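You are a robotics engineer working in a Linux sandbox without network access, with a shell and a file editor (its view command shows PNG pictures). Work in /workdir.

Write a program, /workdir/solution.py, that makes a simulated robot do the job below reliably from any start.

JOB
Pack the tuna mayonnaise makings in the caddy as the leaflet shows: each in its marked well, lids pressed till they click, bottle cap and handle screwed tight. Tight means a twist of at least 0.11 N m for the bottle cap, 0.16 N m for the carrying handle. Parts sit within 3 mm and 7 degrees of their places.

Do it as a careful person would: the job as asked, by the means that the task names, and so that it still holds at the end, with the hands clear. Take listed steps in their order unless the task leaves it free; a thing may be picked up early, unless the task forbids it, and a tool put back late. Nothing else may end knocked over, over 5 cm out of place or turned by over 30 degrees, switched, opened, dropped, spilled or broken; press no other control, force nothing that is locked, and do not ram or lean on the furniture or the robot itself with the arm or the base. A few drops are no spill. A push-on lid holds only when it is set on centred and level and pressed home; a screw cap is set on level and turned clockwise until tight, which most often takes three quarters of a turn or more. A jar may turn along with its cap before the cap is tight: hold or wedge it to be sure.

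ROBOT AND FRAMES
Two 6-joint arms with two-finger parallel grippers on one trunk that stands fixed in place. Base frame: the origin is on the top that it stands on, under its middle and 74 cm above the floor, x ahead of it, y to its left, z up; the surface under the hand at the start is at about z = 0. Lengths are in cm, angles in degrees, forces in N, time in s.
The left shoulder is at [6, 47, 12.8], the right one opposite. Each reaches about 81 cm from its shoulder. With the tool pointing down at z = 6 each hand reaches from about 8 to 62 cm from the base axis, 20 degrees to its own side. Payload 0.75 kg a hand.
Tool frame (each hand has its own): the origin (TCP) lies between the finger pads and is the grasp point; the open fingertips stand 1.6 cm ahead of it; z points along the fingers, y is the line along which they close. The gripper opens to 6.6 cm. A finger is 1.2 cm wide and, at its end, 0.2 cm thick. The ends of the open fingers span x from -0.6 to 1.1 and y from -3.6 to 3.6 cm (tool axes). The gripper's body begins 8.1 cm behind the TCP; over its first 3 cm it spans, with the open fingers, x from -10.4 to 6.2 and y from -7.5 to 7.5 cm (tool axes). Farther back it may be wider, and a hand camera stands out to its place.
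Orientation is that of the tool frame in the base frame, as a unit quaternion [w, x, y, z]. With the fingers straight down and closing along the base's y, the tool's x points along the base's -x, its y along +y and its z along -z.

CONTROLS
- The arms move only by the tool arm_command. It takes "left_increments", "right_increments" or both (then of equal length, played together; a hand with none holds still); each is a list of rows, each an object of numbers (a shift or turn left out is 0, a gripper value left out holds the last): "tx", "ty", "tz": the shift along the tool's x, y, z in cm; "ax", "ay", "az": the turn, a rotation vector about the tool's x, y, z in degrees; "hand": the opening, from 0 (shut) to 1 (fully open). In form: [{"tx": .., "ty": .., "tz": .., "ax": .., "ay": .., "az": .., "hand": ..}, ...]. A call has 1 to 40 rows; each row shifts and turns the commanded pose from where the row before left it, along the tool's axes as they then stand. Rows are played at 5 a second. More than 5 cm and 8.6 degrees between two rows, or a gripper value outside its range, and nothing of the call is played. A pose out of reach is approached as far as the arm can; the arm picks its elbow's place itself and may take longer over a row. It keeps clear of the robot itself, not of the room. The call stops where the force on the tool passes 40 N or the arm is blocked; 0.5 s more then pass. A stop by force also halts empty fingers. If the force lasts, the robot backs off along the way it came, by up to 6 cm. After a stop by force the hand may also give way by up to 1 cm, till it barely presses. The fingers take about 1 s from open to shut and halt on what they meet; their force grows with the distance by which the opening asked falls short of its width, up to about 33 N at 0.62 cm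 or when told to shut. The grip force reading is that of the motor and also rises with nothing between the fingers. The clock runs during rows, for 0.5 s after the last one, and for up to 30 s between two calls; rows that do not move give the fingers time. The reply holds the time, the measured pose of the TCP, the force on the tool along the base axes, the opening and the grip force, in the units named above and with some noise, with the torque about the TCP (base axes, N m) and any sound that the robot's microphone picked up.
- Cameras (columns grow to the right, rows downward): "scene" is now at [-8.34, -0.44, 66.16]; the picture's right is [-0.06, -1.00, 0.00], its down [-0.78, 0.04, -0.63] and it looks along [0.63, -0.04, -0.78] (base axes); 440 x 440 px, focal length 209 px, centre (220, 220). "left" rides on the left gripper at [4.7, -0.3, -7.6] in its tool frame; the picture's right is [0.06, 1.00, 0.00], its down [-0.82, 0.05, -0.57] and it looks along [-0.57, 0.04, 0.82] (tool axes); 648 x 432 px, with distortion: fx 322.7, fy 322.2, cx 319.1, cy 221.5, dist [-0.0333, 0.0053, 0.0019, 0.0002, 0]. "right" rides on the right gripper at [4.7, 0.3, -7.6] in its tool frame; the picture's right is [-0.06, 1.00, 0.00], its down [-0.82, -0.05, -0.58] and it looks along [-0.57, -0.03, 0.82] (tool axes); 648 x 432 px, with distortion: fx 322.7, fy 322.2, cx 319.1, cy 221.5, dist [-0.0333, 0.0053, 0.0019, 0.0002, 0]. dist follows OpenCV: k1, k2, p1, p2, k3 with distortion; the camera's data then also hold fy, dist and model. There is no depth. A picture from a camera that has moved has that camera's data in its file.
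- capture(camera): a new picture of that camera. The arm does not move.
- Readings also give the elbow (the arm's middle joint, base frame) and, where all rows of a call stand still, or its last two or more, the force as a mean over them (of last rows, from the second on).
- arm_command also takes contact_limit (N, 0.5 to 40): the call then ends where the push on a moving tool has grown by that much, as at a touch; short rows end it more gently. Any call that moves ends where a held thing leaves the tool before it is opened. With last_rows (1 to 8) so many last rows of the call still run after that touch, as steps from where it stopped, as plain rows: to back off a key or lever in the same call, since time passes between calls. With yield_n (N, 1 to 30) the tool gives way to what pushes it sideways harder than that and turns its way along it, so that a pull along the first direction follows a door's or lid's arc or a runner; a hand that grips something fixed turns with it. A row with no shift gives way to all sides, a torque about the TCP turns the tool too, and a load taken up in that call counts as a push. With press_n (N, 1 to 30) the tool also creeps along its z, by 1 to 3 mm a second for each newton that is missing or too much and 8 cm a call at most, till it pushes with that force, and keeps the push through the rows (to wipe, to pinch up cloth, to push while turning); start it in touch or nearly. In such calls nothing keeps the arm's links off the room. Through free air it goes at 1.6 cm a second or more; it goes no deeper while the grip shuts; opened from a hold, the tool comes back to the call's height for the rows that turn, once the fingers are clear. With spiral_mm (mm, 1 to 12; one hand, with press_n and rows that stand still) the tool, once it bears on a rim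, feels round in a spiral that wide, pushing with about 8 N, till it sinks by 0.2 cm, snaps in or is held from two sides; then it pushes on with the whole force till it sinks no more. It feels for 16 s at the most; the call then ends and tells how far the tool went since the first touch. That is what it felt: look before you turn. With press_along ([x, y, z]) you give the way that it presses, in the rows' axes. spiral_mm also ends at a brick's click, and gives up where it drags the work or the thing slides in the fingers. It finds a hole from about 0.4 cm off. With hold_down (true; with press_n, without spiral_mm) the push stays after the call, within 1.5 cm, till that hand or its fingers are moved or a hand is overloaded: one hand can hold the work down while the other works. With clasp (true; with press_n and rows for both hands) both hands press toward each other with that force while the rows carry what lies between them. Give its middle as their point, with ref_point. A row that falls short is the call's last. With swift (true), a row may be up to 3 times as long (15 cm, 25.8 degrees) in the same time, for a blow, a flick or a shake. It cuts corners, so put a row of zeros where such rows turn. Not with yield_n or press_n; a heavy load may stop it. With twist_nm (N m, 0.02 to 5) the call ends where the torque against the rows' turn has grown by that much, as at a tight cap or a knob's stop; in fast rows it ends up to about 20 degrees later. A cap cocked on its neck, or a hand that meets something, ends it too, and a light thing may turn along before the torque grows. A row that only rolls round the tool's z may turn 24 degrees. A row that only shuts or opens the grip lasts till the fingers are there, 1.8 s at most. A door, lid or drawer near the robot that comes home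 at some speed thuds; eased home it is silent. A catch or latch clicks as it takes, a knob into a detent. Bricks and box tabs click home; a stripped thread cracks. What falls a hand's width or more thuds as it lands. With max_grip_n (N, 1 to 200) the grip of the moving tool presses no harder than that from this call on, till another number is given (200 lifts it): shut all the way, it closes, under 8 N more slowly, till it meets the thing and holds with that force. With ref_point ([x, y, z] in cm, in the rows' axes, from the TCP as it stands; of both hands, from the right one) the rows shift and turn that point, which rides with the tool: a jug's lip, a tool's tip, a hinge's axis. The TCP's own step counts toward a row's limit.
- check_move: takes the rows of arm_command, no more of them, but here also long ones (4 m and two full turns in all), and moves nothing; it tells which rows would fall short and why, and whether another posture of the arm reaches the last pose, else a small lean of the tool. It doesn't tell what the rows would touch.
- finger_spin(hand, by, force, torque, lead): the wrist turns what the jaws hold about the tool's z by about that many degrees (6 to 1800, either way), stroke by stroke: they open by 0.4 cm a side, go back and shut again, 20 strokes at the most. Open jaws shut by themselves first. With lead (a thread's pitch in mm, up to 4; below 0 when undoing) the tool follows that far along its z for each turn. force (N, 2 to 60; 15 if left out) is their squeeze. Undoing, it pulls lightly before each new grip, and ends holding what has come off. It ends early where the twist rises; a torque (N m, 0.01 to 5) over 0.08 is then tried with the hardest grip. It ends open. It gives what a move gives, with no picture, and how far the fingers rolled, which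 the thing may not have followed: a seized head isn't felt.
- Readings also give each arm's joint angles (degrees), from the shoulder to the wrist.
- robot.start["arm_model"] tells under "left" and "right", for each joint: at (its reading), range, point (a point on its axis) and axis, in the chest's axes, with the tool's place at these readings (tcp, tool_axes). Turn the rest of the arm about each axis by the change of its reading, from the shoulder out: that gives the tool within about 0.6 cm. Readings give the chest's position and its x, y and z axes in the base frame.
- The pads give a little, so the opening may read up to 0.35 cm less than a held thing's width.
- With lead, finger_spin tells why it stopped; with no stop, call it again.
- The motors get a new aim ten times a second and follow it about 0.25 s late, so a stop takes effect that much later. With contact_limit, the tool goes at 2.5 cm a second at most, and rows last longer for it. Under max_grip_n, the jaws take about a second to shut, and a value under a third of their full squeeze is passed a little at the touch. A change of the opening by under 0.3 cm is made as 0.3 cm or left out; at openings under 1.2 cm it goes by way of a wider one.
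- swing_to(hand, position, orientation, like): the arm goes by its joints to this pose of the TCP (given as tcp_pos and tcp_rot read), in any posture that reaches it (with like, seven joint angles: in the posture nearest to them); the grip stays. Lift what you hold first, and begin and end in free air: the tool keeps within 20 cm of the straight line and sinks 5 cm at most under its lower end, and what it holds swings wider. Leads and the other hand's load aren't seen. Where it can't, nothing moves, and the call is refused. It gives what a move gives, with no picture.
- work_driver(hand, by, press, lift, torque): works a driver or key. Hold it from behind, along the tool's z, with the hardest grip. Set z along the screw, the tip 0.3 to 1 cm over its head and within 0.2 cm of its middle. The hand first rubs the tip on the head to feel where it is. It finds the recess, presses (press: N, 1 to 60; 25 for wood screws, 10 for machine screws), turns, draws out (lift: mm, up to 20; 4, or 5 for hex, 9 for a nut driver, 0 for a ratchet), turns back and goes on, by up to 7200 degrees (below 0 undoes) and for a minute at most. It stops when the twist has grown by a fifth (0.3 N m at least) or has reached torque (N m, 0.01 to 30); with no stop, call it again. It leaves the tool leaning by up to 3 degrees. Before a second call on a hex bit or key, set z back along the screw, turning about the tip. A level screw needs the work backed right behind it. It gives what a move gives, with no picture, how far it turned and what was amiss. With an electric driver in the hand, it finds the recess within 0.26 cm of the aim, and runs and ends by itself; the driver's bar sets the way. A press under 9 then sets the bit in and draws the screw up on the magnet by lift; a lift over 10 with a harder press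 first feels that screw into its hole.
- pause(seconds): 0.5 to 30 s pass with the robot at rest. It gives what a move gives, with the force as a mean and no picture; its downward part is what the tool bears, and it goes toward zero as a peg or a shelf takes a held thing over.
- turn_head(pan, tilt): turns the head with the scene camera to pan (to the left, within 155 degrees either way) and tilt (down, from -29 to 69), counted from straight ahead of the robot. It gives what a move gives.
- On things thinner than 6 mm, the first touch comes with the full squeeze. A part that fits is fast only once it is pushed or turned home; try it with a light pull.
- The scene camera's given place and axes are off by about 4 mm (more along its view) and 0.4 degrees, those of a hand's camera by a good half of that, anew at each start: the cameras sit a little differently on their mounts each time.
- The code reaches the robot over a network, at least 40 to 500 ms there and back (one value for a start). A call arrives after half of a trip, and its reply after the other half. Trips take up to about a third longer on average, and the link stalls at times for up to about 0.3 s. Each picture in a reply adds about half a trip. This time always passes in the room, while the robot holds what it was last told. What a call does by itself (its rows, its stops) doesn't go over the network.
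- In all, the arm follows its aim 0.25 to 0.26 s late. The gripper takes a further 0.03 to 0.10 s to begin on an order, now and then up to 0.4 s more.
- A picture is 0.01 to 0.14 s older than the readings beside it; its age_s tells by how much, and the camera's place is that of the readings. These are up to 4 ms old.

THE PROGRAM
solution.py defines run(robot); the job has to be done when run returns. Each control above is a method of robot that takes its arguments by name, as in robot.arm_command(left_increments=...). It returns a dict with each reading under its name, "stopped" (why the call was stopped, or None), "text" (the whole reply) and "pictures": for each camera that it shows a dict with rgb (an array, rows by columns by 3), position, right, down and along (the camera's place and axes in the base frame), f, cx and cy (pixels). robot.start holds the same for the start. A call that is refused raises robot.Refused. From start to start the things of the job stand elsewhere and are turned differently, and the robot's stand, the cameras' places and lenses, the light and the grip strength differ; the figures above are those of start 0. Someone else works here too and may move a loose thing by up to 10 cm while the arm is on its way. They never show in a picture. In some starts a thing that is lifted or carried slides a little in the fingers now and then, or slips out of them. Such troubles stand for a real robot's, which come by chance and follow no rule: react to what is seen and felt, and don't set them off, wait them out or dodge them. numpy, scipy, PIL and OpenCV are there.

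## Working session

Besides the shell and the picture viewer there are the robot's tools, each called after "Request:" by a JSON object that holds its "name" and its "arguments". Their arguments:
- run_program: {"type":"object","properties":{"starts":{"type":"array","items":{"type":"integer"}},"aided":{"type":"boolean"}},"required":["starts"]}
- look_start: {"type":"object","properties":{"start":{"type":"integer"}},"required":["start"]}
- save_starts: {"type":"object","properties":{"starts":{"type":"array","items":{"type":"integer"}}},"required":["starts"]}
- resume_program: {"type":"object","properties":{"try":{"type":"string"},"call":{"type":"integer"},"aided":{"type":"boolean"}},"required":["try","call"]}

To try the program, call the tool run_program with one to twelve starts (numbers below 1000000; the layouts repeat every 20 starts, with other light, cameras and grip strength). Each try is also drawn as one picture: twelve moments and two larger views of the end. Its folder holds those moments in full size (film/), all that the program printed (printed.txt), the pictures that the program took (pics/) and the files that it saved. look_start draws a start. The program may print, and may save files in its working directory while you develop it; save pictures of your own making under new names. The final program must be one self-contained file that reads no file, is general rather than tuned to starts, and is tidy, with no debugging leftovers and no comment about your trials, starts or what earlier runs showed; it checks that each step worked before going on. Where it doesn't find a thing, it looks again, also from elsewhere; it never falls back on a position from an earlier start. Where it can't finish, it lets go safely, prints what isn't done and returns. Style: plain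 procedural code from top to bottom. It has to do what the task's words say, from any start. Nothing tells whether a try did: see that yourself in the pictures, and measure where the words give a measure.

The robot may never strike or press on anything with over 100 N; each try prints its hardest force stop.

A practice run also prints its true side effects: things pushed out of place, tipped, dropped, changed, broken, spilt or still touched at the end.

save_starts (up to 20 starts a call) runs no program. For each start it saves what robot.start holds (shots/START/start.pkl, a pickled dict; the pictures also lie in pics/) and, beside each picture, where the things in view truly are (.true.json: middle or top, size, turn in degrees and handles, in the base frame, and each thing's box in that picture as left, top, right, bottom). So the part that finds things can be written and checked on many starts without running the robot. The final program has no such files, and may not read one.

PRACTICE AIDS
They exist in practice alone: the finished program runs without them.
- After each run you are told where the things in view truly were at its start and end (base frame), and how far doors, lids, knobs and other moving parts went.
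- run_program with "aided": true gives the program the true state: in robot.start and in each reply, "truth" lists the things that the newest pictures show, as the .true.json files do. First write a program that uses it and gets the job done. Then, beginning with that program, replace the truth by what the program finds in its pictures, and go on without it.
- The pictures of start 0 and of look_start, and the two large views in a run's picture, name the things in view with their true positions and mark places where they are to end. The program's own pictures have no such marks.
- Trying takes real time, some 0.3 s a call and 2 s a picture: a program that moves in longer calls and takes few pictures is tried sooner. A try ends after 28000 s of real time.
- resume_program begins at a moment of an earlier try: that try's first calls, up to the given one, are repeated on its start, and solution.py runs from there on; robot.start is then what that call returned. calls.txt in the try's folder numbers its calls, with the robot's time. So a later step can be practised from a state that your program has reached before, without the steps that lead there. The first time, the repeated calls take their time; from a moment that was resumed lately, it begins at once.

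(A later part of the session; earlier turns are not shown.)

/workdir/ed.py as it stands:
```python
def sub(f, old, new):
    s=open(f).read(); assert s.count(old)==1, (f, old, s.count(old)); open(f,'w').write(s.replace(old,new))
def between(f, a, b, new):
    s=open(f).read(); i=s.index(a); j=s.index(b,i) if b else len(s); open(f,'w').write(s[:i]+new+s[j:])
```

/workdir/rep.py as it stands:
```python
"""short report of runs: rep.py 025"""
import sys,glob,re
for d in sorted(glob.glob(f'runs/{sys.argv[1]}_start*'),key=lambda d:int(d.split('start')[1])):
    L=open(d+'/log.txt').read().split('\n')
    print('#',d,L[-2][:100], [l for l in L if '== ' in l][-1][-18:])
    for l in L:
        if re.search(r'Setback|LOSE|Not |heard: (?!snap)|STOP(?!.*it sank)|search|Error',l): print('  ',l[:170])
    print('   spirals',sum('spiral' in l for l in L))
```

Request:
{"name": "run_program", "arguments": {"starts": [20,23,25,32,35,39], "aided": true}}

```text
start 20: the program ran to its end; ended at 1152 s after 563 calls; force stops 0; side effects: none; picture: runs/025_start20/film.png
truly, at the start (base frame, cm): red tomato pot middle [32.0, 16.0, 3.6], turned -90.0 degrees; yellow tuna pot middle [30.6, -39.3, 3.6], turned -165.0 degrees; green cucumber pot middle [35.1, 32.9, 3.6], turned 34.0 degrees; purple olive pot middle [29.5, -24.5, 3.6], turned 103.0 degrees; blue mayonnaise pot middle [40.0, 16.0, 3.6], turned -90.0 degrees; lemon juice bottle middle [58.0, 31.2, 2.1], turned -55.0 degrees; pot lid middle [40.0, -22.0, 1.8], turned -90.0 degrees; pot lid middle [41.9, -37.6, 1.8], turned 66.0 degrees; pot lid middle [44.3, 26.6, 1.8], turned 176.0 degrees; pot lid middle [48.2, 11.1, 1.8], turned -132.0 degrees; pot lid middle [42.2, -29.2, 1.8], turned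 -180.0 degrees; bottle cap middle [46.7, -17.8, 2.1], turned 120.0 degrees; carrying handle middle [47.8, -8.0, 2.3], turned -60.0 degrees; wooden caddy middle [31.7, -3.0, 3.4], turned -90.0 degrees; makings board middle [36.0, -3.0, 1.4], turned -90.0 degrees; caddy leaflet middle [63.0, -3.0, 13.3], turned -90.0 degrees
truly, at the end (base frame, cm): red tomato pot middle [27.7, 5.6, 4.8], turned -101.0 degrees; yellow tuna pot middle [27.6, -3.0, 4.8], turned -126.0 degrees; green cucumber pot middle [27.6, -11.4, 4.8], turned -6.0 degrees; purple olive pot middle [37.9, 5.5, 4.8], turned 123.0 degrees; blue mayonnaise pot middle [37.8, -3.1, 4.8], turned -112.0 degrees; lemon juice bottle middle [37.8, -11.5, 6.7], turned 178.0 degrees; pot lid middle [27.7, 5.6, 7.0], turned -80.0 degrees; pot lid middle [27.6, -11.4, 7.0], turned 96.0 degrees; pot lid middle [37.9, 5.5, 7.0], turned 156.0 degrees; pot lid middle [27.6, -3.0, 7.0], turned -162.0 degrees; pot lid middle [37.8, -3.1, 7.0], turned -161.0 degrees; bottle cap middle [37.8, -11.5, 10.5], turned 138.0 degrees; carrying handle middle [32.7, -7.2, 10.9], turned -162.0 degrees; small orange t-shirt middle [17.2, 71.8, 3.2], its own corners (two of the hem, then the upper outer ends) [[25.1, 72.3, 0.1], [17.9, 71.5, 0.1], [12.3, 81.7, 0.1], [22.7, 64.1, 0.1]], the middle of its top edge [8.8, 74.1, 0.5], 20% lying open; wooden caddy middle [31.9, -3.0, 3.4], turned -90.0 degrees
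The caddy is packed.

start 23: the program ran to its end; ended at 1065 s after 611 calls; force stops 0; side effects: caddy handle is still touched; picture: runs/025_start23/film.png
truly, at the start (base frame, cm): red tomato pot middle [32.0, 16.0, 3.6], turned -90.0 degrees; yellow tuna pot middle [28.0, -21.3, 3.6], turned 0.0 degrees; green cucumber pot middle [37.5, 33.7, 3.6], turned 63.0 degrees; purple olive pot middle [32.5, -39.5, 3.6], turned -148.0 degrees; blue mayonnaise pot middle [48.9, 31.2, 3.6], turned -92.0 degrees; lemon juice bottle middle [46.7, 3.6, 5.5], turned -61.0 degrees; pot lid middle [40.0, -22.0, 1.8], turned -90.0 degrees; pot lid middle [42.3, -37.4, 1.8], turned -113.0 degrees; pot lid middle [34.9, 23.7, 1.8], turned 159.0 degrees; pot lid middle [53.3, 23.0, 1.2], turned 99.0 degrees; pot lid middle [33.7, -30.8, 1.8], turned 1.0 degrees; bottle cap middle [49.0, -39.7, 2.1], turned -178.0 degrees; carrying handle middle [46.0, -8.8, 2.5], turned 8.0 degrees; wooden caddy middle [31.7, -3.0, 3.4], turned -90.0 degrees; makings board middle [36.0, -3.0, 1.4], turned -90.0 degrees; caddy leaflet middle [62.6, -5.8, 13.3], turned -91.0 degrees
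truly, at the end (base frame, cm): red tomato pot middle [27.6, 5.3, 4.8], turned -99.0 degrees; yellow tuna pot middle [27.6, -3.2, 4.8], turned 12.0 degrees; green cucumber pot middle [27.5, -11.6, 4.8], turned 14.0 degrees; purple olive pot middle [37.8, 5.4, 4.8], turned -108.0 degrees; blue mayonnaise pot middle [37.8, -3.2, 4.8], turned -132.0 degrees; lemon juice bottle middle [37.8, -11.6, 6.7], turned -1.0 degrees; pot lid middle [37.8, -3.2, 7.0], turned -119.0 degrees; pot lid middle [27.6, 5.3, 7.0], turned -60.0 degrees; pot lid middle [37.8, 5.4, 7.0], turned 150.0 degrees; pot lid middle [27.6, -3.2, 7.0], turned 50.0 degrees; pot lid middle [27.5, -11.6, 7.0], turned 45.0 degrees; bottle cap middle [37.8, -11.6, 10.5], turned -135.0 degrees; carrying handle middle [14.9, 1.3, 19.0], turned -106.0 degrees; wooden caddy middle [31.8, -3.1, 3.4], turned -90.0 degrees; makings board middle [36.1, -3.1, 1.4], turned -90.0 degrees
Setback: the lid 5 is not where it was.
Setback: the lid 5 does not lie true on the tuna pot.
Setback: the handle is not where it was.
Setback: the left hand has no room to turn.
Setback: there is no free place for the handle.
Setback: there is no free place for the handle.
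Setback: there is no free place for the handle.
Setback: there is no free place for the handle.
Setback: there is no free place for the handle.
Setback: there is no free place for the handle.
Setback: there is no free place for the handle.
Setback: there is no free place for the handle.
Setback: there is no free place for the handle.
Setback: there is no free place for the handle.
Setback: there is no free place for the handle.
Setback: there is no free place for the handle.
Setback: there is no free place for the handle.
Setback: there is no free place for the handle.
Not done: the handle on its stud.

start 25: the program ran to its end; ended at 745 s after 357 calls; force stops 0; side effects: none; picture: runs/025_start25/film.png
truly, at the start (base frame, cm): red tomato pot middle [29.7, 17.1, 3.6], turned -33.0 degrees; yellow tuna pot middle [22.8, -25.5, 3.6], turned 25.0 degrees; green cucumber pot middle [31.3, 29.9, 3.6], turned -15.0 degrees; purple olive pot middle [27.7, -33.5, 3.6], turned 47.0 degrees; blue mayonnaise pot middle [46.8, -10.2, 3.6], turned 121.0 degrees; lemon juice bottle middle [47.5, 20.0, 5.5], turned -90.0 degrees; pot lid middle [50.5, -33.8, 1.8], turned -174.0 degrees; pot lid middle [40.0, -27.0, 1.8], turned 114.0 degrees; pot lid middle [40.0, 20.0, 1.8], turned -90.0 degrees; pot lid middle [55.2, 20.2, 0.6], turned -42.0 degrees; pot lid middle [30.6, -44.4, 1.8], turned -52.0 degrees; bottle cap middle [49.5, -20.2, 2.1], turned -41.0 degrees; carrying handle middle [46.5, 4.5, 2.5], turned -78.0 degrees; wooden caddy middle [31.7, -8.0, 3.4], turned -90.0 degrees; makings board middle [36.0, -8.0, 1.4], turned -90.0 degrees; caddy leaflet middle [63.0, -8.0, 13.3], turned -90.0 degrees
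truly, at the end (base frame, cm): red tomato pot middle [27.5, 0.4, 4.8], turned -52.0 degrees; yellow tuna pot middle [27.4, -8.0, 4.8], turned 35.0 degrees; green cucumber pot middle [27.5, -16.5, 4.8], turned 85.0 degrees; purple olive pot middle [37.8, 0.6, 4.8], turned -57.0 degrees; blue mayonnaise pot middle [37.7, -8.0, 4.8], turned 132.0 degrees; lemon juice bottle middle [47.5, 20.0, 5.5], turned -90.0 degrees; pot lid middle [27.5, 0.4, 7.0], turned -75.0 degrees; pot lid middle [27.5, -16.5, 7.0], turned 111.0 degrees; pot lid middle [37.8, 0.6, 7.0], turned -130.0 degrees; pot lid middle [55.2, 20.2, 0.6], turned -42.0 degrees; pot lid middle [37.7, -8.0, 7.0], turned -7.0 degrees; bottle cap middle [49.5, -20.2, 2.1], turned -41.0 degrees; carrying handle middle [46.0, 4.4, 2.5], turned -156.0 degrees; small orange t-shirt middle [17.2, 66.8, 3.2], its own corners (two of the hem, then the upper outer ends) [[25.1, 67.3, 0.1], [17.9, 66.5, 0.1], [12.3, 76.7, 0.1], [22.7, 59.1, 0.1]], the middle of its top edge [8.8, 69.1, 0.5], 20% lying open; wooden caddy middle [31.8, -8.0, 3.4], turned -90.0 degrees; makings board middle [36.0, -8.0, 1.4], turned -90.0 degrees
Setback: the lid 4 is not where it was.
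Setback: no hand can get at the lid 3.
Setback: no hand can get at the lid 3.
Setback: no hand can get at the lid 3.
Setback: no hand can get at the lid 3.
Setback: no hand can get at the lid 3.
Setback: no hand can get at the lid 3.
Setback: no hand can get at the lid 3.
Setback: no hand can get at the lid 3.
Not done: the lid on the tuna pot, the bottle in its well, the cap on the bottle, the handle on its stud.

start 32: the program ran to its end; ended at 1579 s after 683 calls; force stops 0; side effects: caddy handle is still touched; picture: runs/025_start32/film.png
truly, at the start (base frame, cm): red tomato pot middle [32.0, 16.0, 3.6], turned -90.0 degrees; yellow tuna pot middle [40.2, -22.3, 3.6], turned 23.0 degrees; green cucumber pot middle [32.7, 29.1, 3.6], turned -176.0 degrees; purple olive pot middle [29.3, -27.3, 3.6], turned -58.0 degrees; blue mayonnaise pot middle [40.0, 16.0, 3.6], turned -90.0 degrees; lemon juice bottle middle [44.4, 32.2, 5.5], turned 131.0 degrees; pot lid middle [51.4, -34.2, 1.7], turned -4.0 degrees; pot lid middle [28.0, -35.8, 1.8], turned 96.0 degrees; pot lid middle [52.5, 31.5, 1.4], turned 99.0 degrees; pot lid middle [48.2, 3.6, 1.8], turned 66.0 degrees; pot lid middle [48.3, -19.5, 1.8], turned -175.0 degrees; bottle cap middle [42.7, -40.8, 2.1], turned 162.0 degrees; carrying handle middle [47.7, -5.0, 2.4], turned -116.0 degrees; wooden caddy middle [31.7, -3.0, 3.4], turned -90.0 degrees; makings board middle [36.0, -3.0, 1.4], turned -90.0 degrees; caddy leaflet middle [63.0, -3.0, 13.3], turned -90.0 degrees
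truly, at the end (base frame, cm): red tomato pot middle [27.5, 5.4, 4.8], turned -100.0 degrees; yellow tuna pot middle [27.5, -3.1, 4.8], turned 43.0 degrees; green cucumber pot middle [27.6, -11.5, 4.8], turned 143.0 degrees; purple olive pot middle [37.7, 5.6, 4.8], turned -41.0 degrees; blue mayonnaise pot middle [37.6, -3.0, 4.8], turned -116.0 degrees; lemon juice bottle middle [37.8, -11.6, 6.7], turned -178.0 degrees; pot lid middle [27.5, -3.1, 7.0], turned 46.0 degrees; pot lid middle [27.5, 5.4, 7.0], turned 176.0 degrees; pot lid middle [37.6, -3.0, 7.0], turned 24.0 degrees; pot lid middle [37.7, 5.6, 7.0], turned 65.0 degrees; pot lid middle [27.6, -11.5, 7.0], turned -156.0 degrees; bottle cap middle [37.8, -11.6, 10.5], turned -146.0 degrees; carrying handle middle [14.9, 0.8, 24.0], turned 33.0 degrees; wooden caddy middle [31.8, -3.0, 3.4], turned -90.0 degrees; makings board middle [36.0, -3.0, 1.4], turned -90.0 degrees
Setback: the lid 4 is not where it was.
Setback: the handle is not where it was put.
Setback: the left hand has no room at the handle.
Setback: the handle is not where it was.
Setback: the left hand has no room to turn.
Setback: there is no free place for the handle.
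Setback: there is no free place for the handle.
Setback: there is no free place for the handle.
Setback: there is no free place for the handle.
Setback: there is no free place for the handle.
Setback: there is no free place for the handle.
Setback: there is no free place for the handle.
Setback: there is no free place for the handle.
Setback: there is no free place for the handle.
Setback: there is no free place for the handle.
Setback: there is no free place for the handle.
Setback: there is no free place for the handle.
Not done: the handle on its stud.

start 35: the program ran to its end; ended at 1765 s after 810 calls; force stops 0; side effects: none; picture: runs/025_start35/film.png
truly, at the start (base frame, cm): red tomato pot middle [37.0, 34.9, 3.6], turned 6.0 degrees; yellow tuna pot middle [24.0, -30.4, 3.6], turned -172.0 degrees; green cucumber pot middle [31.8, 18.4, 3.6], turned -73.0 degrees; purple olive pot middle [26.7, -21.4, 3.6], turned -132.0 degrees; blue mayonnaise pot middle [47.3, 2.2, 3.6], turned 74.0 degrees; lemon juice bottle middle [50.1, 31.8, 5.5], turned -139.0 degrees; pot lid middle [35.5, -21.2, 1.8], turned 124.0 degrees; pot lid middle [30.0, -40.7, 1.8], turned -63.0 degrees; pot lid middle [40.0, 25.0, 1.8], turned -90.0 degrees; pot lid middle [43.8, 15.1, 1.8], turned 159.0 degrees; pot lid middle [48.1, -24.6, 1.8], turned 56.0 degrees; bottle cap middle [31.9, -31.8, 2.1], turned 95.0 degrees; carrying handle middle [47.2, -10.0, 7.7], turned -90.0 degrees; wooden caddy middle [31.8, -3.0, 3.4], turned -90.0 degrees; makings board middle [36.0, -3.0, 1.4], turned -90.0 degrees; caddy leaflet middle [63.0, -3.0, 13.3], turned -90.0 degrees
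truly, at the end (base frame, cm): red tomato pot middle [27.5, 5.4, 4.8], turned -33.0 degrees; yellow tuna pot middle [27.6, -3.1, 4.8], turned -150.0 degrees; green cucumber pot middle [27.6, -11.5, 4.8], turned -93.0 degrees; purple olive pot middle [37.8, 5.4, 4.8], turned -122.0 degrees; blue mayonnaise pot middle [37.8, -3.0, 4.8], turned 65.0 degrees; lemon juice bottle middle [37.0, -11.8, 7.1], turned -90.0 degrees; pot lid middle [27.5, 5.4, 7.0], turned 125.0 degrees; pot lid middle [37.8, -3.0, 7.0], turned 16.0 degrees; pot lid middle [37.8, 5.4, 7.0], turned -109.0 degrees; pot lid middle [27.6, -3.1, 7.0], turned 120.0 degrees; pot lid middle [27.6, -11.5, 7.0], turned 56.0 degrees; bottle cap middle [35.9, -11.9, 11.3], turned -19.0 degrees; carrying handle middle [47.2, -10.0, 7.7], turned -90.0 degrees; small orange t-shirt middle [17.2, 71.8, 3.2], its own corners (two of the hem, then the upper outer ends) [[25.1, 72.3, 0.1], [17.9, 71.5, 0.1], [12.2, 81.7, 0.1], [22.6, 64.1, 0.1]], the middle of its top edge [8.8, 74.1, 0.5], 20% lying open
Setback: the cap does not sit on its thread.
Setback: the cap does not sit on its thread.
Setback: the cap is not where it was put.
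Setback: the right hand has no room at the cap.
Setback: the cap is not where it was.
Setback: the cap is not where it was.
Setback: the cap is not where it was.
Setback: the right hand has no room at the cap.
Not done: the cap on the bottle, the handle on its stud.

start 39: the program ran to its end; ended at 408 s after 187 calls; force stops 0; side effects: none; picture: runs/025_start39/film.png
truly, at the start (base frame, cm): red tomato pot middle [44.7, 28.6, 3.6], turned -32.0 degrees; yellow tuna pot middle [22.0, -27.0, 3.6], turned 124.0 degrees; green cucumber pot middle [29.4, 26.4, 3.6], turned 67.0 degrees; purple olive pot middle [26.6, -43.3, 3.6], turned 157.0 degrees; blue mayonnaise pot middle [45.9, 10.5, 3.6], turned -71.0 degrees; lemon juice bottle middle [55.2, 25.9, 4.3], turned 94.0 degrees; pot lid middle [40.9, -34.2, 1.8], turned 94.0 degrees; pot lid middle [48.8, -43.6, 1.8], turned 97.0 degrees; pot lid middle [46.9, 18.0, 1.8], turned -88.0 degrees; pot lid middle [48.1, 0.7, 1.8], turned 66.0 degrees; pot lid middle [36.2, -43.3, 1.8], turned 78.0 degrees; bottle cap middle [29.3, -34.0, 2.1], turned -163.0 degrees; carrying handle middle [48.2, -9.8, 2.4], turned -42.0 degrees; wooden caddy middle [31.7, -8.0, 3.4], turned -90.0 degrees; makings board middle [36.0, -8.0, 1.4], turned -90.0 degrees; caddy leaflet middle [63.3, -9.5, 13.3], turned -90.0 degrees
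truly, at the end (base frame, cm): red tomato pot middle [44.7, 28.6, 3.6], turned -32.0 degrees; yellow tuna pot middle [22.0, -27.0, 3.6], turned 125.0 degrees; green cucumber pot middle [29.4, 26.4, 3.6], turned 67.0 degrees; purple olive pot middle [37.7, 0.4, 4.8], turned -151.0 degrees; blue mayonnaise pot middle [37.7, -8.1, 4.8], turned -91.0 degrees; lemon juice bottle middle [55.2, 25.9, 4.3], turned 94.0 degrees; pot lid middle [40.9, -34.2, 1.8], turned 95.0 degrees; pot lid middle [48.8, -43.6, 1.8], turned 97.0 degrees; pot lid middle [46.9, 18.0, 1.8], turned -88.0 degrees; pot lid middle [48.1, 0.7, 1.8], turned 66.0 degrees; pot lid middle [36.2, -43.3, 1.8], turned 78.0 degrees; bottle cap middle [29.3, -34.0, 2.1], turned -162.0 degrees; carrying handle middle [49.4, -8.7, 2.3], turned 38.0 degrees; small orange t-shirt middle [17.2, 66.8, 3.2], its own corners (two of the hem, then the upper outer ends) [[25.1, 67.3, 0.1], [17.9, 66.5, 0.1], [12.3, 76.7, 0.1], [22.7, 59.1, 0.1]], the middle of its top edge [8.8, 69.1, 0.5], 20% lying open; wooden caddy middle [31.8, -8.0, 3.4], turned -90.0 degrees; makings board middle [36.0, -8.0, 1.4], turned -90.0 degrees
Setback: the left hand has no clear way.
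Setback: the left hand has no clear way.
Setback: the left hand has no clear way.
Setback: the left hand has no clear way.
Setback: the left hand has no clear way.
Setback: the left hand has no clear way.
Setback: the left hand has no clear way.
Setback: the left hand has no clear way.
Not done: the cucumber pot in its well, the tuna pot in its well, the tomato pot in its well, the lid on the olive pot, the lid on the cucumber pot, the lid on the tomato pot, the lid on the mayonnaise pot, the lid on the tuna pot, the bottle in its well, the cap on the bottle, the handle on its stud.
```

```bash
cd /workdir && python3 rep.py 025
```

```text
# runs/025_start20 [563] >> The caddy is packed. away cpu 56 t 1143
   spirals 3
# runs/025_start23 [611] >> Not done: the handle on its stud. away cpu 65 t 1053
   [335] LOSE 20/0.17/0.17 lid 5 true [27.5, -11.6, 7.0] t0 | err [12.69 -4.79 -2.25] tilt 4.4
   [335] >> Setback: the lid 5 is not where it was.
   [338] search lid 5
   [396] >> Setback: the lid 5 does not lie true on the tuna pot.
   [564] LOSE 5/0.10/0.02 handle true [14.6, 2.3, 1.3] t86 | err [ 0.22 -2.3   5.51] tilt 0.0
   [564] >> Setback: the handle is not where it was.
   [592] >> Setback: the left hand has no room to turn.
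   [596] >> Setback: there is no free place for the handle.
   [600] >> Setback: there is no free place for the handle.
   [601] >> Setback: there is no free place for the handle.
   [602] >> Setback: there is no free place for the handle.
   [603] >> Setback: there is no free place for the handle.
   [604] >> Setback: there is no free place for the handle.
   [604] >> Setback: there is no free place for the handle.
   [605] >> Setback: there is no free place for the handle.
   [606] >> Setback: there is no free place for the handle.
   [607] >> Setback: there is no free place for the handle.
   [608] >> Setback: there is no free place for the handle.
   [609] >> Setback: there is no free place for the handle.
   [610] >> Setback: there is no free place for the handle.
   [611] >> Setback: there is no free place for the handle.
   [611] >> Not done: the handle on its stud.
   spirals 0
# runs/025_start25 [357] >> Not done: the lid on the tuna pot, the bottle in its well, the cap on the bottle, the handl _away cpu 80 t 737
   [66] search handle
   [300] LOSE 13/0.11/0.11 lid 4 true [30.6, -44.4, 1.8] t0 | err [19.66 10.64 -0.18] tilt 0.3
   [300] >> Setback: the lid 4 is not where it was.
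   [303] search lid 4
   [345] >> Setback: no hand can get at the lid 3.
   [348] >> Setback: no hand can get at the lid 3.
   [351] >> Setback: no hand can get at the lid 3.
   [352] >> Setback: no hand can get at the lid 3.
   [353] >> Setback: no hand can get at the lid 3.
   [354] >> Setback: no hand can get at the lid 3.
   [355] >> Setback: no hand can get at the lid 3.
   [356] >> Setback: no hand can get at the lid 3.
   [357] >> Not done: the lid on the tuna pot, the bottle in its well, the cap on the bottle, the handle on its stud.
   spirals 3
# runs/025_start32 [683] >> Not done: the handle on its stud. away cpu 90 t 1565
   [330] LOSE 12/0.11/0.11 lid 4 true [37.7, 5.5, 7.0] t0 | err [14.93 26.21 -5.79] tilt 15.5
   [330] >> Setback: the lid 4 is not where it was.
   [333] search lid 4
   [565] LOSE 18/0.21/0.00 handle true [34.7, -11.3, 5.5] t86 | err [-2.05  4.05  5.56] tilt 0.0
   [565] >> Setback: the handle is not where it was put.
   [566] search handle
   [580] >> Setback: the left hand has no room at the handle.
   [636] LOSE 5/0.10/0.02 handle true [15.0, 3.2, 1.3] t86 | err [-0.18 -3.11  5.36] tilt 0.1
   [636] >> Setback: the handle is not where it was.
   [667] >> Setback: the left hand has no room to turn.
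   [671] >> Setback: there is no free place for the handle.
   [673] >> Setback: there is no free place for the handle.
   [675] >> Setback: there is no free place for the handle.
   [676] >> Setback: there is no free place for the handle.
   [676] >> Setback: there is no free place for the handle.
   [677] >> Setback: there is no free place for the handle.
   [678] >> Setback: there is no free place for the handle.
   [679] >> Setback: there is no free place for the handle.
   [680] >> Setback: there is no free place for the handle.
   [681] >> Setback: there is no free place for the handle.
   [682] >> Setback: there is no free place for the handle.
   [683] >> Setback: there is no free place for the handle.
   [683] >> Not done: the handle on its stud.
   spirals 4
# runs/025_start35 [810] >> Not done: the cap on the bottle, the handle on its stud. way cpu 151 t 1760
   [62] search handle
   [488] >> Setback: the cap does not sit on its thread.
   [503] >> Setback: the cap does not sit on its thread.
   [543] LOSE 4/0.07/0.00 cap true [35.9, -11.9, 11.3] t14 | err [ 1.89  0.4  -0.2 ] tilt 0.0
   [543] >> Setback: the cap is not where it was put.
   [546] search cap
   [624] >> Setback: the right hand has no room at the cap.
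   [631] LOSE 14/0.47/0.40 cap true [35.9, -11.9, 11.3] t14 | err [-8.81  1.99 -6.18] tilt 0.1
   [631] >> Setback: the cap is not where it was.
   [634] search cap
   [712] LOSE 14/0.52/0.40 cap true [35.9, -11.9, 11.3] t14 | err [-8.24  2.11 -6.23] tilt 0.0
   [712] >> Setback: the cap is not where it was.
   [715] search cap
   [793] LOSE 11/0.35/0.31 cap true [35.9, -11.9, 11.3] t14 | err [-9.36 -1.32 -6.22] tilt 0.0
   [793] >> Setback: the cap is not where it was.
   [796] search cap
   [809] >> Setback: the right hand has no room at the cap.
   [810] >> Not done: the cap on the bottle, the handle on its stud.
   spirals 7
# runs/025_start39 [187] >> Not done: the cucumber pot in its well, the tuna pot in its well, the tomato pot in its wel _away cpu 36 t 408
   [64] search olive
   [173] >> Setback: the left hand has no clear way.
   [175] >> Setback: the left hand has no clear way.
   [177] >> Setback: the left hand has no clear way.
   [179] >> Setback: the left hand has no clear way.
   [181] >> Setback: the left hand has no clear way.
   [183] >> Setback: the left hand has no clear way.
   [185] >> Setback: the left hand has no clear way.
   [187] >> Setback: the left hand has no clear way.
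   [187] >> Not done: the cucumber pot in its well, the tuna pot in its well, the tomato pot in its well, the lid on the olive pot, the lid on the cucumber pot, the lid on t
   spirals 0
```

```bash
cd /workdir; awk '/== screw_on handle/,/no room to turn/' runs/025_start23/log.txt | cut -c1-150; echo; awk '/== screw_on handle/,/no room to turn/' runs/025_start32/log.txt | grep -v identify | cut -c1-150
```

```text
[506] == screw_on handle stud cpu 57 t 864
[506] pick right handle lean 90
[509] look 81/0.82/0.82 handle true [46.0, -8.8, 2.5] t86 | err [ 0.03  0.05 -0.11] tilt 86.1
[512] look 75/0.77/0.77 handle true [46.0, -8.8, 2.5] t86 | err [-0.03  0.13 -0.15] tilt 86.5
[516] closed 1.54 q [ 46.2  52.3  44.4  -7.5  87.4 -44.1]
[518] grip 52/0.72/0.00 handle true [46.1, -9.3, 4.7] t85 | err [-0.04  0.04 -0.12] tilt 85.0
[518] -- put_down right
[520] grip 43/0.61/0.00 handle true [15.1, -0.2, 4.2] t86 | err [-0.06  0.25  0.16] tilt 86.3
[524] look 78/0.76/0.63 handle true [14.8, -0.3, 1.3] t86 | err [0.06 0.63 0.06] tilt 88.7
[524] pick left handle lean 90
[528] look 101/0.93/0.93 handle true [14.8, -0.3, 1.3] t86 | err [-0.02  0.06  0.19] tilt 88.3
[534] look 80/0.88/0.88 handle true [14.8, -0.3, 1.3] t86 | err [-0.07 -0.    0.18] tilt 87.6
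[537] closed 1.54 q [ 78.8  31.5  83.8   5.3  61.3 -14.1]
[539] grip 41/0.85/0.00 handle true [14.7, -0.3, 3.8] t86 | err [-0.07  0.01  0.14] tilt 87.7
[539] -- hand_over handle
[542] grip 29/0.60/0.00 handle true [14.8, 0.4, 10.1] t2 | err [-0.25 -0.09 -0.09] tilt 0.1
[552] closed 3.01 q [80.3 27.9 62.9 -4.6 92.3  0.8]
[558] grip 22/0.85/0.00 handle true [22.6, -21.6, 11.7] t0 | err [-0.    1.04  0.42] tilt 14.0
[558] -- set_aside right
[558] -- put_down right
[560] grip 18/0.75/0.00 handle true [14.5, -1.3, 8.1] t15 | err [0.15 1.19 0.34] tilt 0.6
[564] LOSE 5/0.10/0.02 handle true [14.6, 2.3, 1.3] t86 | err [ 0.22 -2.3   5.51] tilt 0.0
[564] identify handle 1 0.90 [14.91  2.75  1.57]
[564] >> Setback: the handle is not where it was.
[564] -- regroup
[567] pick left handle lean 90
[571] look 85/0.98/0.98 handle true [14.6, 2.3, 1.3] t86 | err [-0.05 -0.16 -0.03] tilt 85.9
[575] look 62/0.67/0.67 handle true [14.6, 2.3, 1.3] t86 | err [-0.16  0.04 -0.11] tilt 85.8
[577] closed 1.47 q [ 74.7  30.2  87.6  12.1  67.1 154.7]
[579] grip 32/0.82/0.00 handle true [14.3, 2.2, 3.7] t85 | err [-0.12  0.02 -0.02] tilt 85.8
[579] -- hand_over handle
[582] grip 26/0.65/0.00 handle true [14.9, 0.7, 9.5] t0 | err [-0.14 -0.6   0.15] tilt 12.9
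[592] >> Setback: the left hand has no room to turn.

[494] == screw_on handle stud cpu 59 t 1121
[494] pick right handle lean 90
[498] look 64/0.64/0.64 handle true [47.8, -5.1, 2.4] t85 | err [ 0.07 -0.02  0.06] tilt 85.7
[501] look 60/0.63/0.63 handle true [47.8, -5.1, 2.4] t85 | err [ 0.15 -0.03  0.01] tilt 85.5
[503] closed 1.54 q [42.4 50.2 48.9  7.6 74.4 65.2]
[505] grip 43/0.59/0.00 handle true [47.7, -5.7, 4.3] t84 | err [ 0.19 -0.07  0.02] tilt 84.7
[505] -- put_down right
[507] grip 52/0.71/0.00 handle true [14.8, 0.0, 4.6] t86 | err [-0.01  0.17 -0.06] tilt 86.7
[511] look 75/0.73/0.73 handle true [14.0, -0.2, 1.3] t86 | err [-0.03  0.21 -0.13] tilt 86.2
[511] pick left handle lean 90
[515] look 91/0.99/0.99 handle true [14.0, -0.2, 1.3] t86 | err [-0.06  0.05 -0.  ] tilt 86.7
[518] look 79/0.89/0.89 handle true [14.0, -0.2, 1.3] t86 | err [-0.03  0.16  0.06] tilt 86.6
[523] closed 1.54 q [ 79.8  30.4  86.5   1.3  60.  -12.4]
[525] grip 38/0.88/0.00 handle true [13.9, 0.0, 4.0] t87 | err [0.02 0.16 0.12] tilt 88.1
[525] -- hand_over handle
[529] grip 28/0.64/0.00 handle true [14.8, 0.4, 9.8] t2 | err [ 0.01  0.15 -0.16] tilt 0.3
[538] closed 3.02 q [79.  26.6 65.7  0.  90.2 -6.3]
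[544] grip 48/0.67/0.00 handle true [22.9, -21.8, 11.0] t1 | err [-0.    0.04 -0.06] tilt 1.0
[546] grip 22/0.88/0.00 handle true [32.4, -7.2, 16.5] t1 | err [0.46 0.8  0.32] tilt 12.2
[546] caddy 87/0.64/0.00 [ 0.05 -0.   -0.02 -0.   -0.01 -0.09]
[548] grip 55/0.76/0.00 handle true [32.2, -8.1, 12.4] t13 | err [-0.01 -0.06  0.06] tilt 13.2
[555] lower 0.3 lag 0.49 [0.29 0.32]
[556] press 5  [0.3, 1.4, 2.6] [ 1.03 -4.16 12.92]
[558] roll 158 False [-0.02, -0.02, 0.05] [ 1.11 -4.41 12.64]
[565] caddy 89/0.62/0.00 [ 0.07  0.01  0.03 -0.01  0.   -0.1 ]
[565] LOSE 18/0.21/0.00 handle true [34.7, -11.3, 5.5] t86 | err [-2.05  4.05  5.56] tilt 0.0
[565] >> Setback: the handle is not where it was put.
[565] -- regroup
[566] search handle
[576] found handle true [34.7, -11.3, 5.5] t86 | err [-0.09  0.02  0.17] tilt 87.1
[576] pick left handle lean 105
[580] look 72/0.53/0.43 handle true [34.7, -11.3, 5.5] t86 | err [-0.   -0.06 -0.01] tilt 87.9
[580] >> Setback: the left hand has no room at the handle.
[580] -- regroup
[583] pick right handle lean 105
[587] look 68/0.77/0.68 handle true [34.7, -11.3, 5.5] t86 | err [-0.02  0.16 -0.02] tilt 88.0
[590] look 53/0.77/0.47 handle true [34.7, -11.3, 5.5] t86 | err [0.07 0.11 0.02] tilt 87.5
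[593] closed 1.59 q [ 53.6  46.2  52.3  -2.1 102.8 -42.5]
[595] grip 42/0.74/0.00 handle true [34.5, -11.4, 8.0] t85 | err [ 0.13 -0.01  0.41] tilt 83.9
[595] -- put_down right
[597] grip 41/0.73/0.00 handle true [14.9, -6.7, 4.1] t88 | err [ 0.09 -0.09  0.36] tilt 86.7
[601] look 65/0.78/0.78 handle true [14.9, -6.8, 1.3] t86 | err [0.04 0.02 0.11] tilt 85.6
[601] pick left handle lean 90
[605] look 89/0.98/0.98 handle true [14.9, -6.8, 1.3] t86 | err [0.02 0.03 0.05] tilt 86.5
[608] look 73/0.81/0.81 handle true [14.9, -6.8, 1.3] t86 | err [0.01 0.09 0.05] tilt 86.8
[612] closed 1.54 q [80.3 43.6 62.7  0.9 70.2 -9.9]
[614] grip 33/0.80/0.00 handle true [14.9, -6.6, 3.5] t87 | err [-0.02  0.14  0.11] tilt 87.9
[614] -- hand_over handle
[617] grip 29/0.71/0.00 handle true [14.8, 0.4, 10.3] t2 | err [ 0.05  0.13 -0.08] tilt 0.5
[624] closed 3.02 q [78.8 27.5 63.1  0.1 92.9 -7.3]
[630] grip 25/0.96/0.00 handle true [22.8, -21.8, 11.7] t1 | err [0.12 0.95 0.43] tilt 11.6
[630] -- set_aside right
[630] -- put_down right
[632] grip 25/0.96/0.00 handle true [14.6, -1.0, 8.1] t14 | err [0.14 0.88 0.1 ] tilt 1.3
[636] LOSE 5/0.10/0.02 handle true [15.0, 3.2, 1.3] t86 | err [-0.18 -3.11  5.36] tilt 0.1
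[636] >> Setback: the handle is not where it was.
[636] -- regroup
[639] pick left handle lean 90
[643] look 84/0.93/0.93 handle true [15.0, 3.2, 1.3] t86 | err [-0.06 -0.03 -0.09] tilt 85.7
[647] look 68/0.77/0.77 handle true [15.0, 3.2, 1.3] t86 | err [-0.07 -0.16 -0.02] tilt 84.9
[650] closed 1.54 q [ 78.4  27.5  91.1  -0.6  65.6 160.5]
[652] grip 38/0.88/0.00 handle true [14.9, 3.7, 3.4] t86 | err [-0.08 -0.24 -0.02] tilt 84.5
[652] -- hand_over handle
[656] grip 31/0.72/0.00 handle true [14.8, 0.3, 9.6] t1 | err [ 0.13 -0.39  0.  ] tilt 12.6
[667] >> Setback: the left hand has no room to turn.
```

```bash
cd /workdir && awk '/== pack_in_well bottle/,/search cap/' runs/025_start35/log.txt | grep -v identify | cut -c1-150; echo; grep "survey\|found" runs/025_start25/log.txt | cut -c1-110; sed -n '/^\[29[0-9]\]/,/^\[345\]/p' runs/025_start25/log.txt | grep -v "press\|caddy\|grip" | cut -c1-130; echo;  sed -n '/== pack_in_well cucumber/,/no clear/p' runs/025_start39/log.txt | cut -c1-130
```

```text
[434] == pack_in_well bottle cpu 132 t 909
[434] pick left bottle lean 35
[437] look 123/0.83/0.83 bottle true [50.1, 31.8, 5.5] t0 | err [-0.01  0.04 -0.01] tilt 0.2
[442] look 110/0.76/0.76 bottle true [50.1, 31.8, 5.5] t0 | err [-0.08  0.12 -0.05] tilt 0.4
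[444] closed 4.03 q [   9.3   39.6   67.    23.1   93.3 -130.1]
[446] grip 76/0.64/0.00 bottle true [50.2, 31.8, 8.2] t0 | err [-0.14  0.08 -0.04] tilt 0.1
[448] grip 75/0.64/0.00 bottle true [37.5, -11.6, 12.1] t2 | err [ 0.01  0.05 -0.06] tilt 2.0
[448] caddy 23/0.96/0.00 [ 0.15 -0.03  0.01 -0.    0.   -0.03]
[450] grip 86/0.73/0.00 bottle true [37.3, -11.9, 9.2] t0 | err [ 0.03 -0.03 -0.14] tilt 0.7
[459] lower 1.0 lag 0.79 [-0.11 -0.16]
[460] press 3  [-0.4, 1.4, 0.2] [ 6.05 -7.95  4.23]
[463] caddy 61/0.85/0.00 [ 0.12 -0.04 -0.04  0.01 -0.   -0.15]
[463] inspect 97/0.78/0.00 bottle true [37.8, -11.6, 6.7] t0 | err [ 0.04  0.08 -0.09] tilt 0.3 beside 0.05 above -0.01 lean 0.3
[463] == screw_on cap bottle cpu 134 t 953
[463] pick right cap lean 0
[467] look 30/0.54/0.54 cap true [31.9, -31.8, 2.1] t0 | err [-0.14 -0.03 -0.14] tilt 0.0
[471] look 50/0.89/0.89 cap true [31.9, -31.8, 2.1] t0 | err [-0.14 -0.07 -0.01] tilt 0.0
[473] closed 2.88 q [ 30.6   2.2 128.1  -0.1  49.6  -0.6]
[475] grip 30/0.97/0.00 cap true [31.7, -31.9, 5.0] t0 | err [-0.21 -0.05 -0.  ] tilt 0.3
[477] grip 29/0.97/0.00 cap true [38.0, -11.4, 16.2] t1 | err [-0.06 -0.04 -0.02] tilt 0.4
[477] caddy 64/0.76/0.00 [ 0.05 -0.06 -0.01 -0.   -0.   -0.1 ]
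[479] grip 28/0.90/0.00 cap true [38.0, -11.4, 12.7] t0 | err [-0.11 -0.06  0.01] tilt 0.4
[486] lower 0.3 lag 0.43 [0.28 0.22]
[487] press 5  [1.7, 2.3, 6.3] [ 6.3 -8.2  8.7]
[488] STOP arm_command stopped in row 8 (right hand): it sank and bears again, or is held from two sides; the commanded pose is now the measured one
[488] press 5 {'spiral_mm': 4} [-1.9, -0.3, 0.6] [ 6.38 -8.07  8.12]
[488] >> Setback: the cap does not sit on its thread.
[488] -- regroup
[492] grip 29/0.94/0.00 cap true [37.8, -11.3, 16.7] t24 | err [-0.03 -0.05 -0.06] tilt 14.6
[492] caddy 57/0.66/0.00 [ 0.06 -0.06  0.04 -0.   -0.   -0.11]
[494] grip 24/0.83/0.00 cap true [37.7, -11.5, 13.0] t9 | err [-0.21 -0.25  0.26] tilt 10.3
[501] lower 0.3 lag 0.52 [0.02 0.22]
[502] press 5  [-0.5, 0.4, 6.2] [ 5.97 -8.28  8.44]
[503] press 5 {'spiral_mm': 4} [3.8, 2.3, 6.0] [ 6.06 -9.02  8.64]
[503] >> Setback: the cap does not sit on its thread.
[503] -- regroup
[505] -- set_aside right
[505] -- put_down right
[507] grip 28/0.97/0.00 cap true [14.6, 0.5, 3.3] t3 | err [-0.04 -0.21  0.17] tilt 1.1
[511] look 50/0.89/0.89 cap true [14.8, 0.4, 0.9] t0 | err [ 0.02 -0.22  0.11] tilt 0.7
[511] pick right cap lean 0
[514] look 49/0.88/0.88 cap true [14.8, 0.4, 0.9] t0 | err [ 0.06 -0.01  0.07] tilt 0.7
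[517] look 45/0.80/0.80 cap true [14.8, 0.4, 0.9] t0 | err [ 0.05 -0.   -0.02] tilt 0.6
[519] closed 2.81 q [79.7 32.3 83.8 -0.4 63.3 -1.8]
[521] grip 29/0.97/0.00 cap true [14.7, 0.3, 3.8] t0 | err [0.02 0.04 0.07] tilt 0.4
[523] grip 28/1.00/0.00 cap true [37.7, -11.5, 16.5] t1 | err [-0.11 -0.11  0.03] tilt 1.2
[523] caddy 57/0.62/0.00 [ 0.03 -0.08  0.03  0.01  0.01 -0.1 ]
[525] grip 25/0.86/0.00 cap true [38.2, -11.4, 12.6] t1 | err [-0.12 -0.11  0.03] tilt 0.5
[531] lower 0.3 lag 0.42 [ 0.14 -0.01]
[532] press 5  [0.5, 1.0, 3.9] [ 6.08 -8.49  8.33]
[533] press 5 {'spiral_mm': 4} [4.3, 6.8, 5.5] [ 5.85 -8.9   7.8 ]
[535] roll 154 False [0.25, 0.06, 0.08] [ 5.84 -9.1   7.73]
[543] caddy 120/0.78/0.00 [ 0.05 -0.05  0.03 -0.02 -0.    0.  ]
[543] LOSE 4/0.07/0.00 cap true [35.9, -11.9, 11.3] t14 | err [ 1.89  0.4  -0.2 ] tilt 0.0
[543] >> Setback: the cap is not where it was put.
[543] -- regroup
[546] search cap

[66] survey mayonnaise true [46.8, -10.2, 3.6] t0 | err [ 0.04 -0.07  0.14] tilt 0.2
[66] survey olive true [27.7, -33.5, 3.6] t0 | err [ 0.11  0.01 -0.12] tilt 0.2
[66] survey cucumber true [31.3, 29.9, 3.6] t0 | err [ 0.04 -0.01  0.03] tilt 0.2
[66] survey tuna true [22.8, -25.5, 3.6] t0 | err [-0.12  0.1  -0.02] tilt 0.1
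[66] survey tomato true [29.7, 17.1, 3.6] t0 | err [ 0.2   0.19 -0.26] tilt 0.1
[66] survey bottle true [47.5, 20.0, 5.5] t0 | err [-0.04  0.04 -0.02] tilt 0.2
[66] survey cap true [49.5, -20.2, 2.1] t0 | err [-0.08  0.02  0.  ] tilt 0.1
[66] survey lid 1 true [40.0, -27.0, 1.8] t0 | err [ 0.09  0.05 -0.  ] tilt 0.3
[66] survey lid 2 true [40.0, 20.0, 1.8] t0 | err [0.07 0.02 0.04] tilt 1.0
[66] survey lid 3 true [50.5, -33.8, 1.8] t0 | err [ 0.17 -0.13 -0.9 ] tilt 6.5
[66] survey lid 4 true [50.5, -33.8, 1.8] t0 | err [-0.11 -0.2  -0.18] tilt 0.3
[66] survey lid 5 true [50.5, -33.8, 1.8] t0 | err [-0.11 -0.19 -0.18] tilt 0.2
[66] survey handle unknown
[71] found handle true [46.5, 4.5, 2.5] t86 | err [ 0.06 -0.09 -0.07] tilt 86.1
[316] found lid 4 true [30.6, -44.4, 1.8] t0 | err [-0.14 -0.24 -0.04] tilt 0.7
[291] inspect 108/0.96/0.00 lid 5 true [27.6, 0.5, 7.1] t0 | err [0.03 0.   0.07] tilt 0.2 beside 0.09 above 0.02 lean 0.2
[296] heard: snap
[297] == close_pot mayonnaise cpu 51 t 604
[297] pick right lid 4 lean 0
[300] LOSE 13/0.11/0.11 lid 4 true [30.6, -44.4, 1.8] t0 | err [19.66 10.64 -0.18] tilt 0.3
[300] identify lid 4 1 0.31 [ 71.84 -32.88   1.54]
[300] >> Setback: the lid 4 is not where it was.
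[300] -- regroup
[303] search lid 4
[305] identify lid 4 1 0.18 [ 54.09 -30.63   0.61]
[307] identify lid 4 1 0.19 [ 56.51 -29.96   0.62]
[309] identify lid 4 1 0.41 [ 72.55 -41.57   1.31]
[311] identify lid 4 1 0.22 [ 36.84 -16.94   4.78]
[313] identify lid 4 1 0.12 [ 57.2  -29.85   0.74]
[316] identify lid 4 1 0.71 [ 30.63 -44.59   1.76]
[316] found lid 4 true [30.6, -44.4, 1.8] t0 | err [-0.14 -0.24 -0.04] tilt 0.7
[316] pick right lid 4 lean 0
[319] look 104/0.93/0.93 lid 4 true [30.6, -44.4, 1.8] t0 | err [-0.09 -0.06 -0.08] tilt 0.5
[322] look 105/0.93/0.93 lid 4 true [30.6, -44.4, 1.8] t0 | err [-0.12 -0.05 -0.07] tilt 0.4
[325] closed 5.47 q [  4.4  -5.8 138.3   3.1  47.6  -3.7]
[334] lower 0.1 lag 0.07 [0.06 0.13]
[338] inspect 100/0.88/0.00 lid 4 true [37.8, -7.9, 7.1] t0 | err [-0.03 -0.06  0.  ] tilt 0.1 beside 0.06 above 0.02 lean 0.1
[344] heard: snap
[345] == close_pot tuna cpu 56 t 697

[171] == pack_in_well cucumber cpu 31 t 377
[171] pick left cucumber lean 28
[173] >> Setback: the left hand has no clear way.
```

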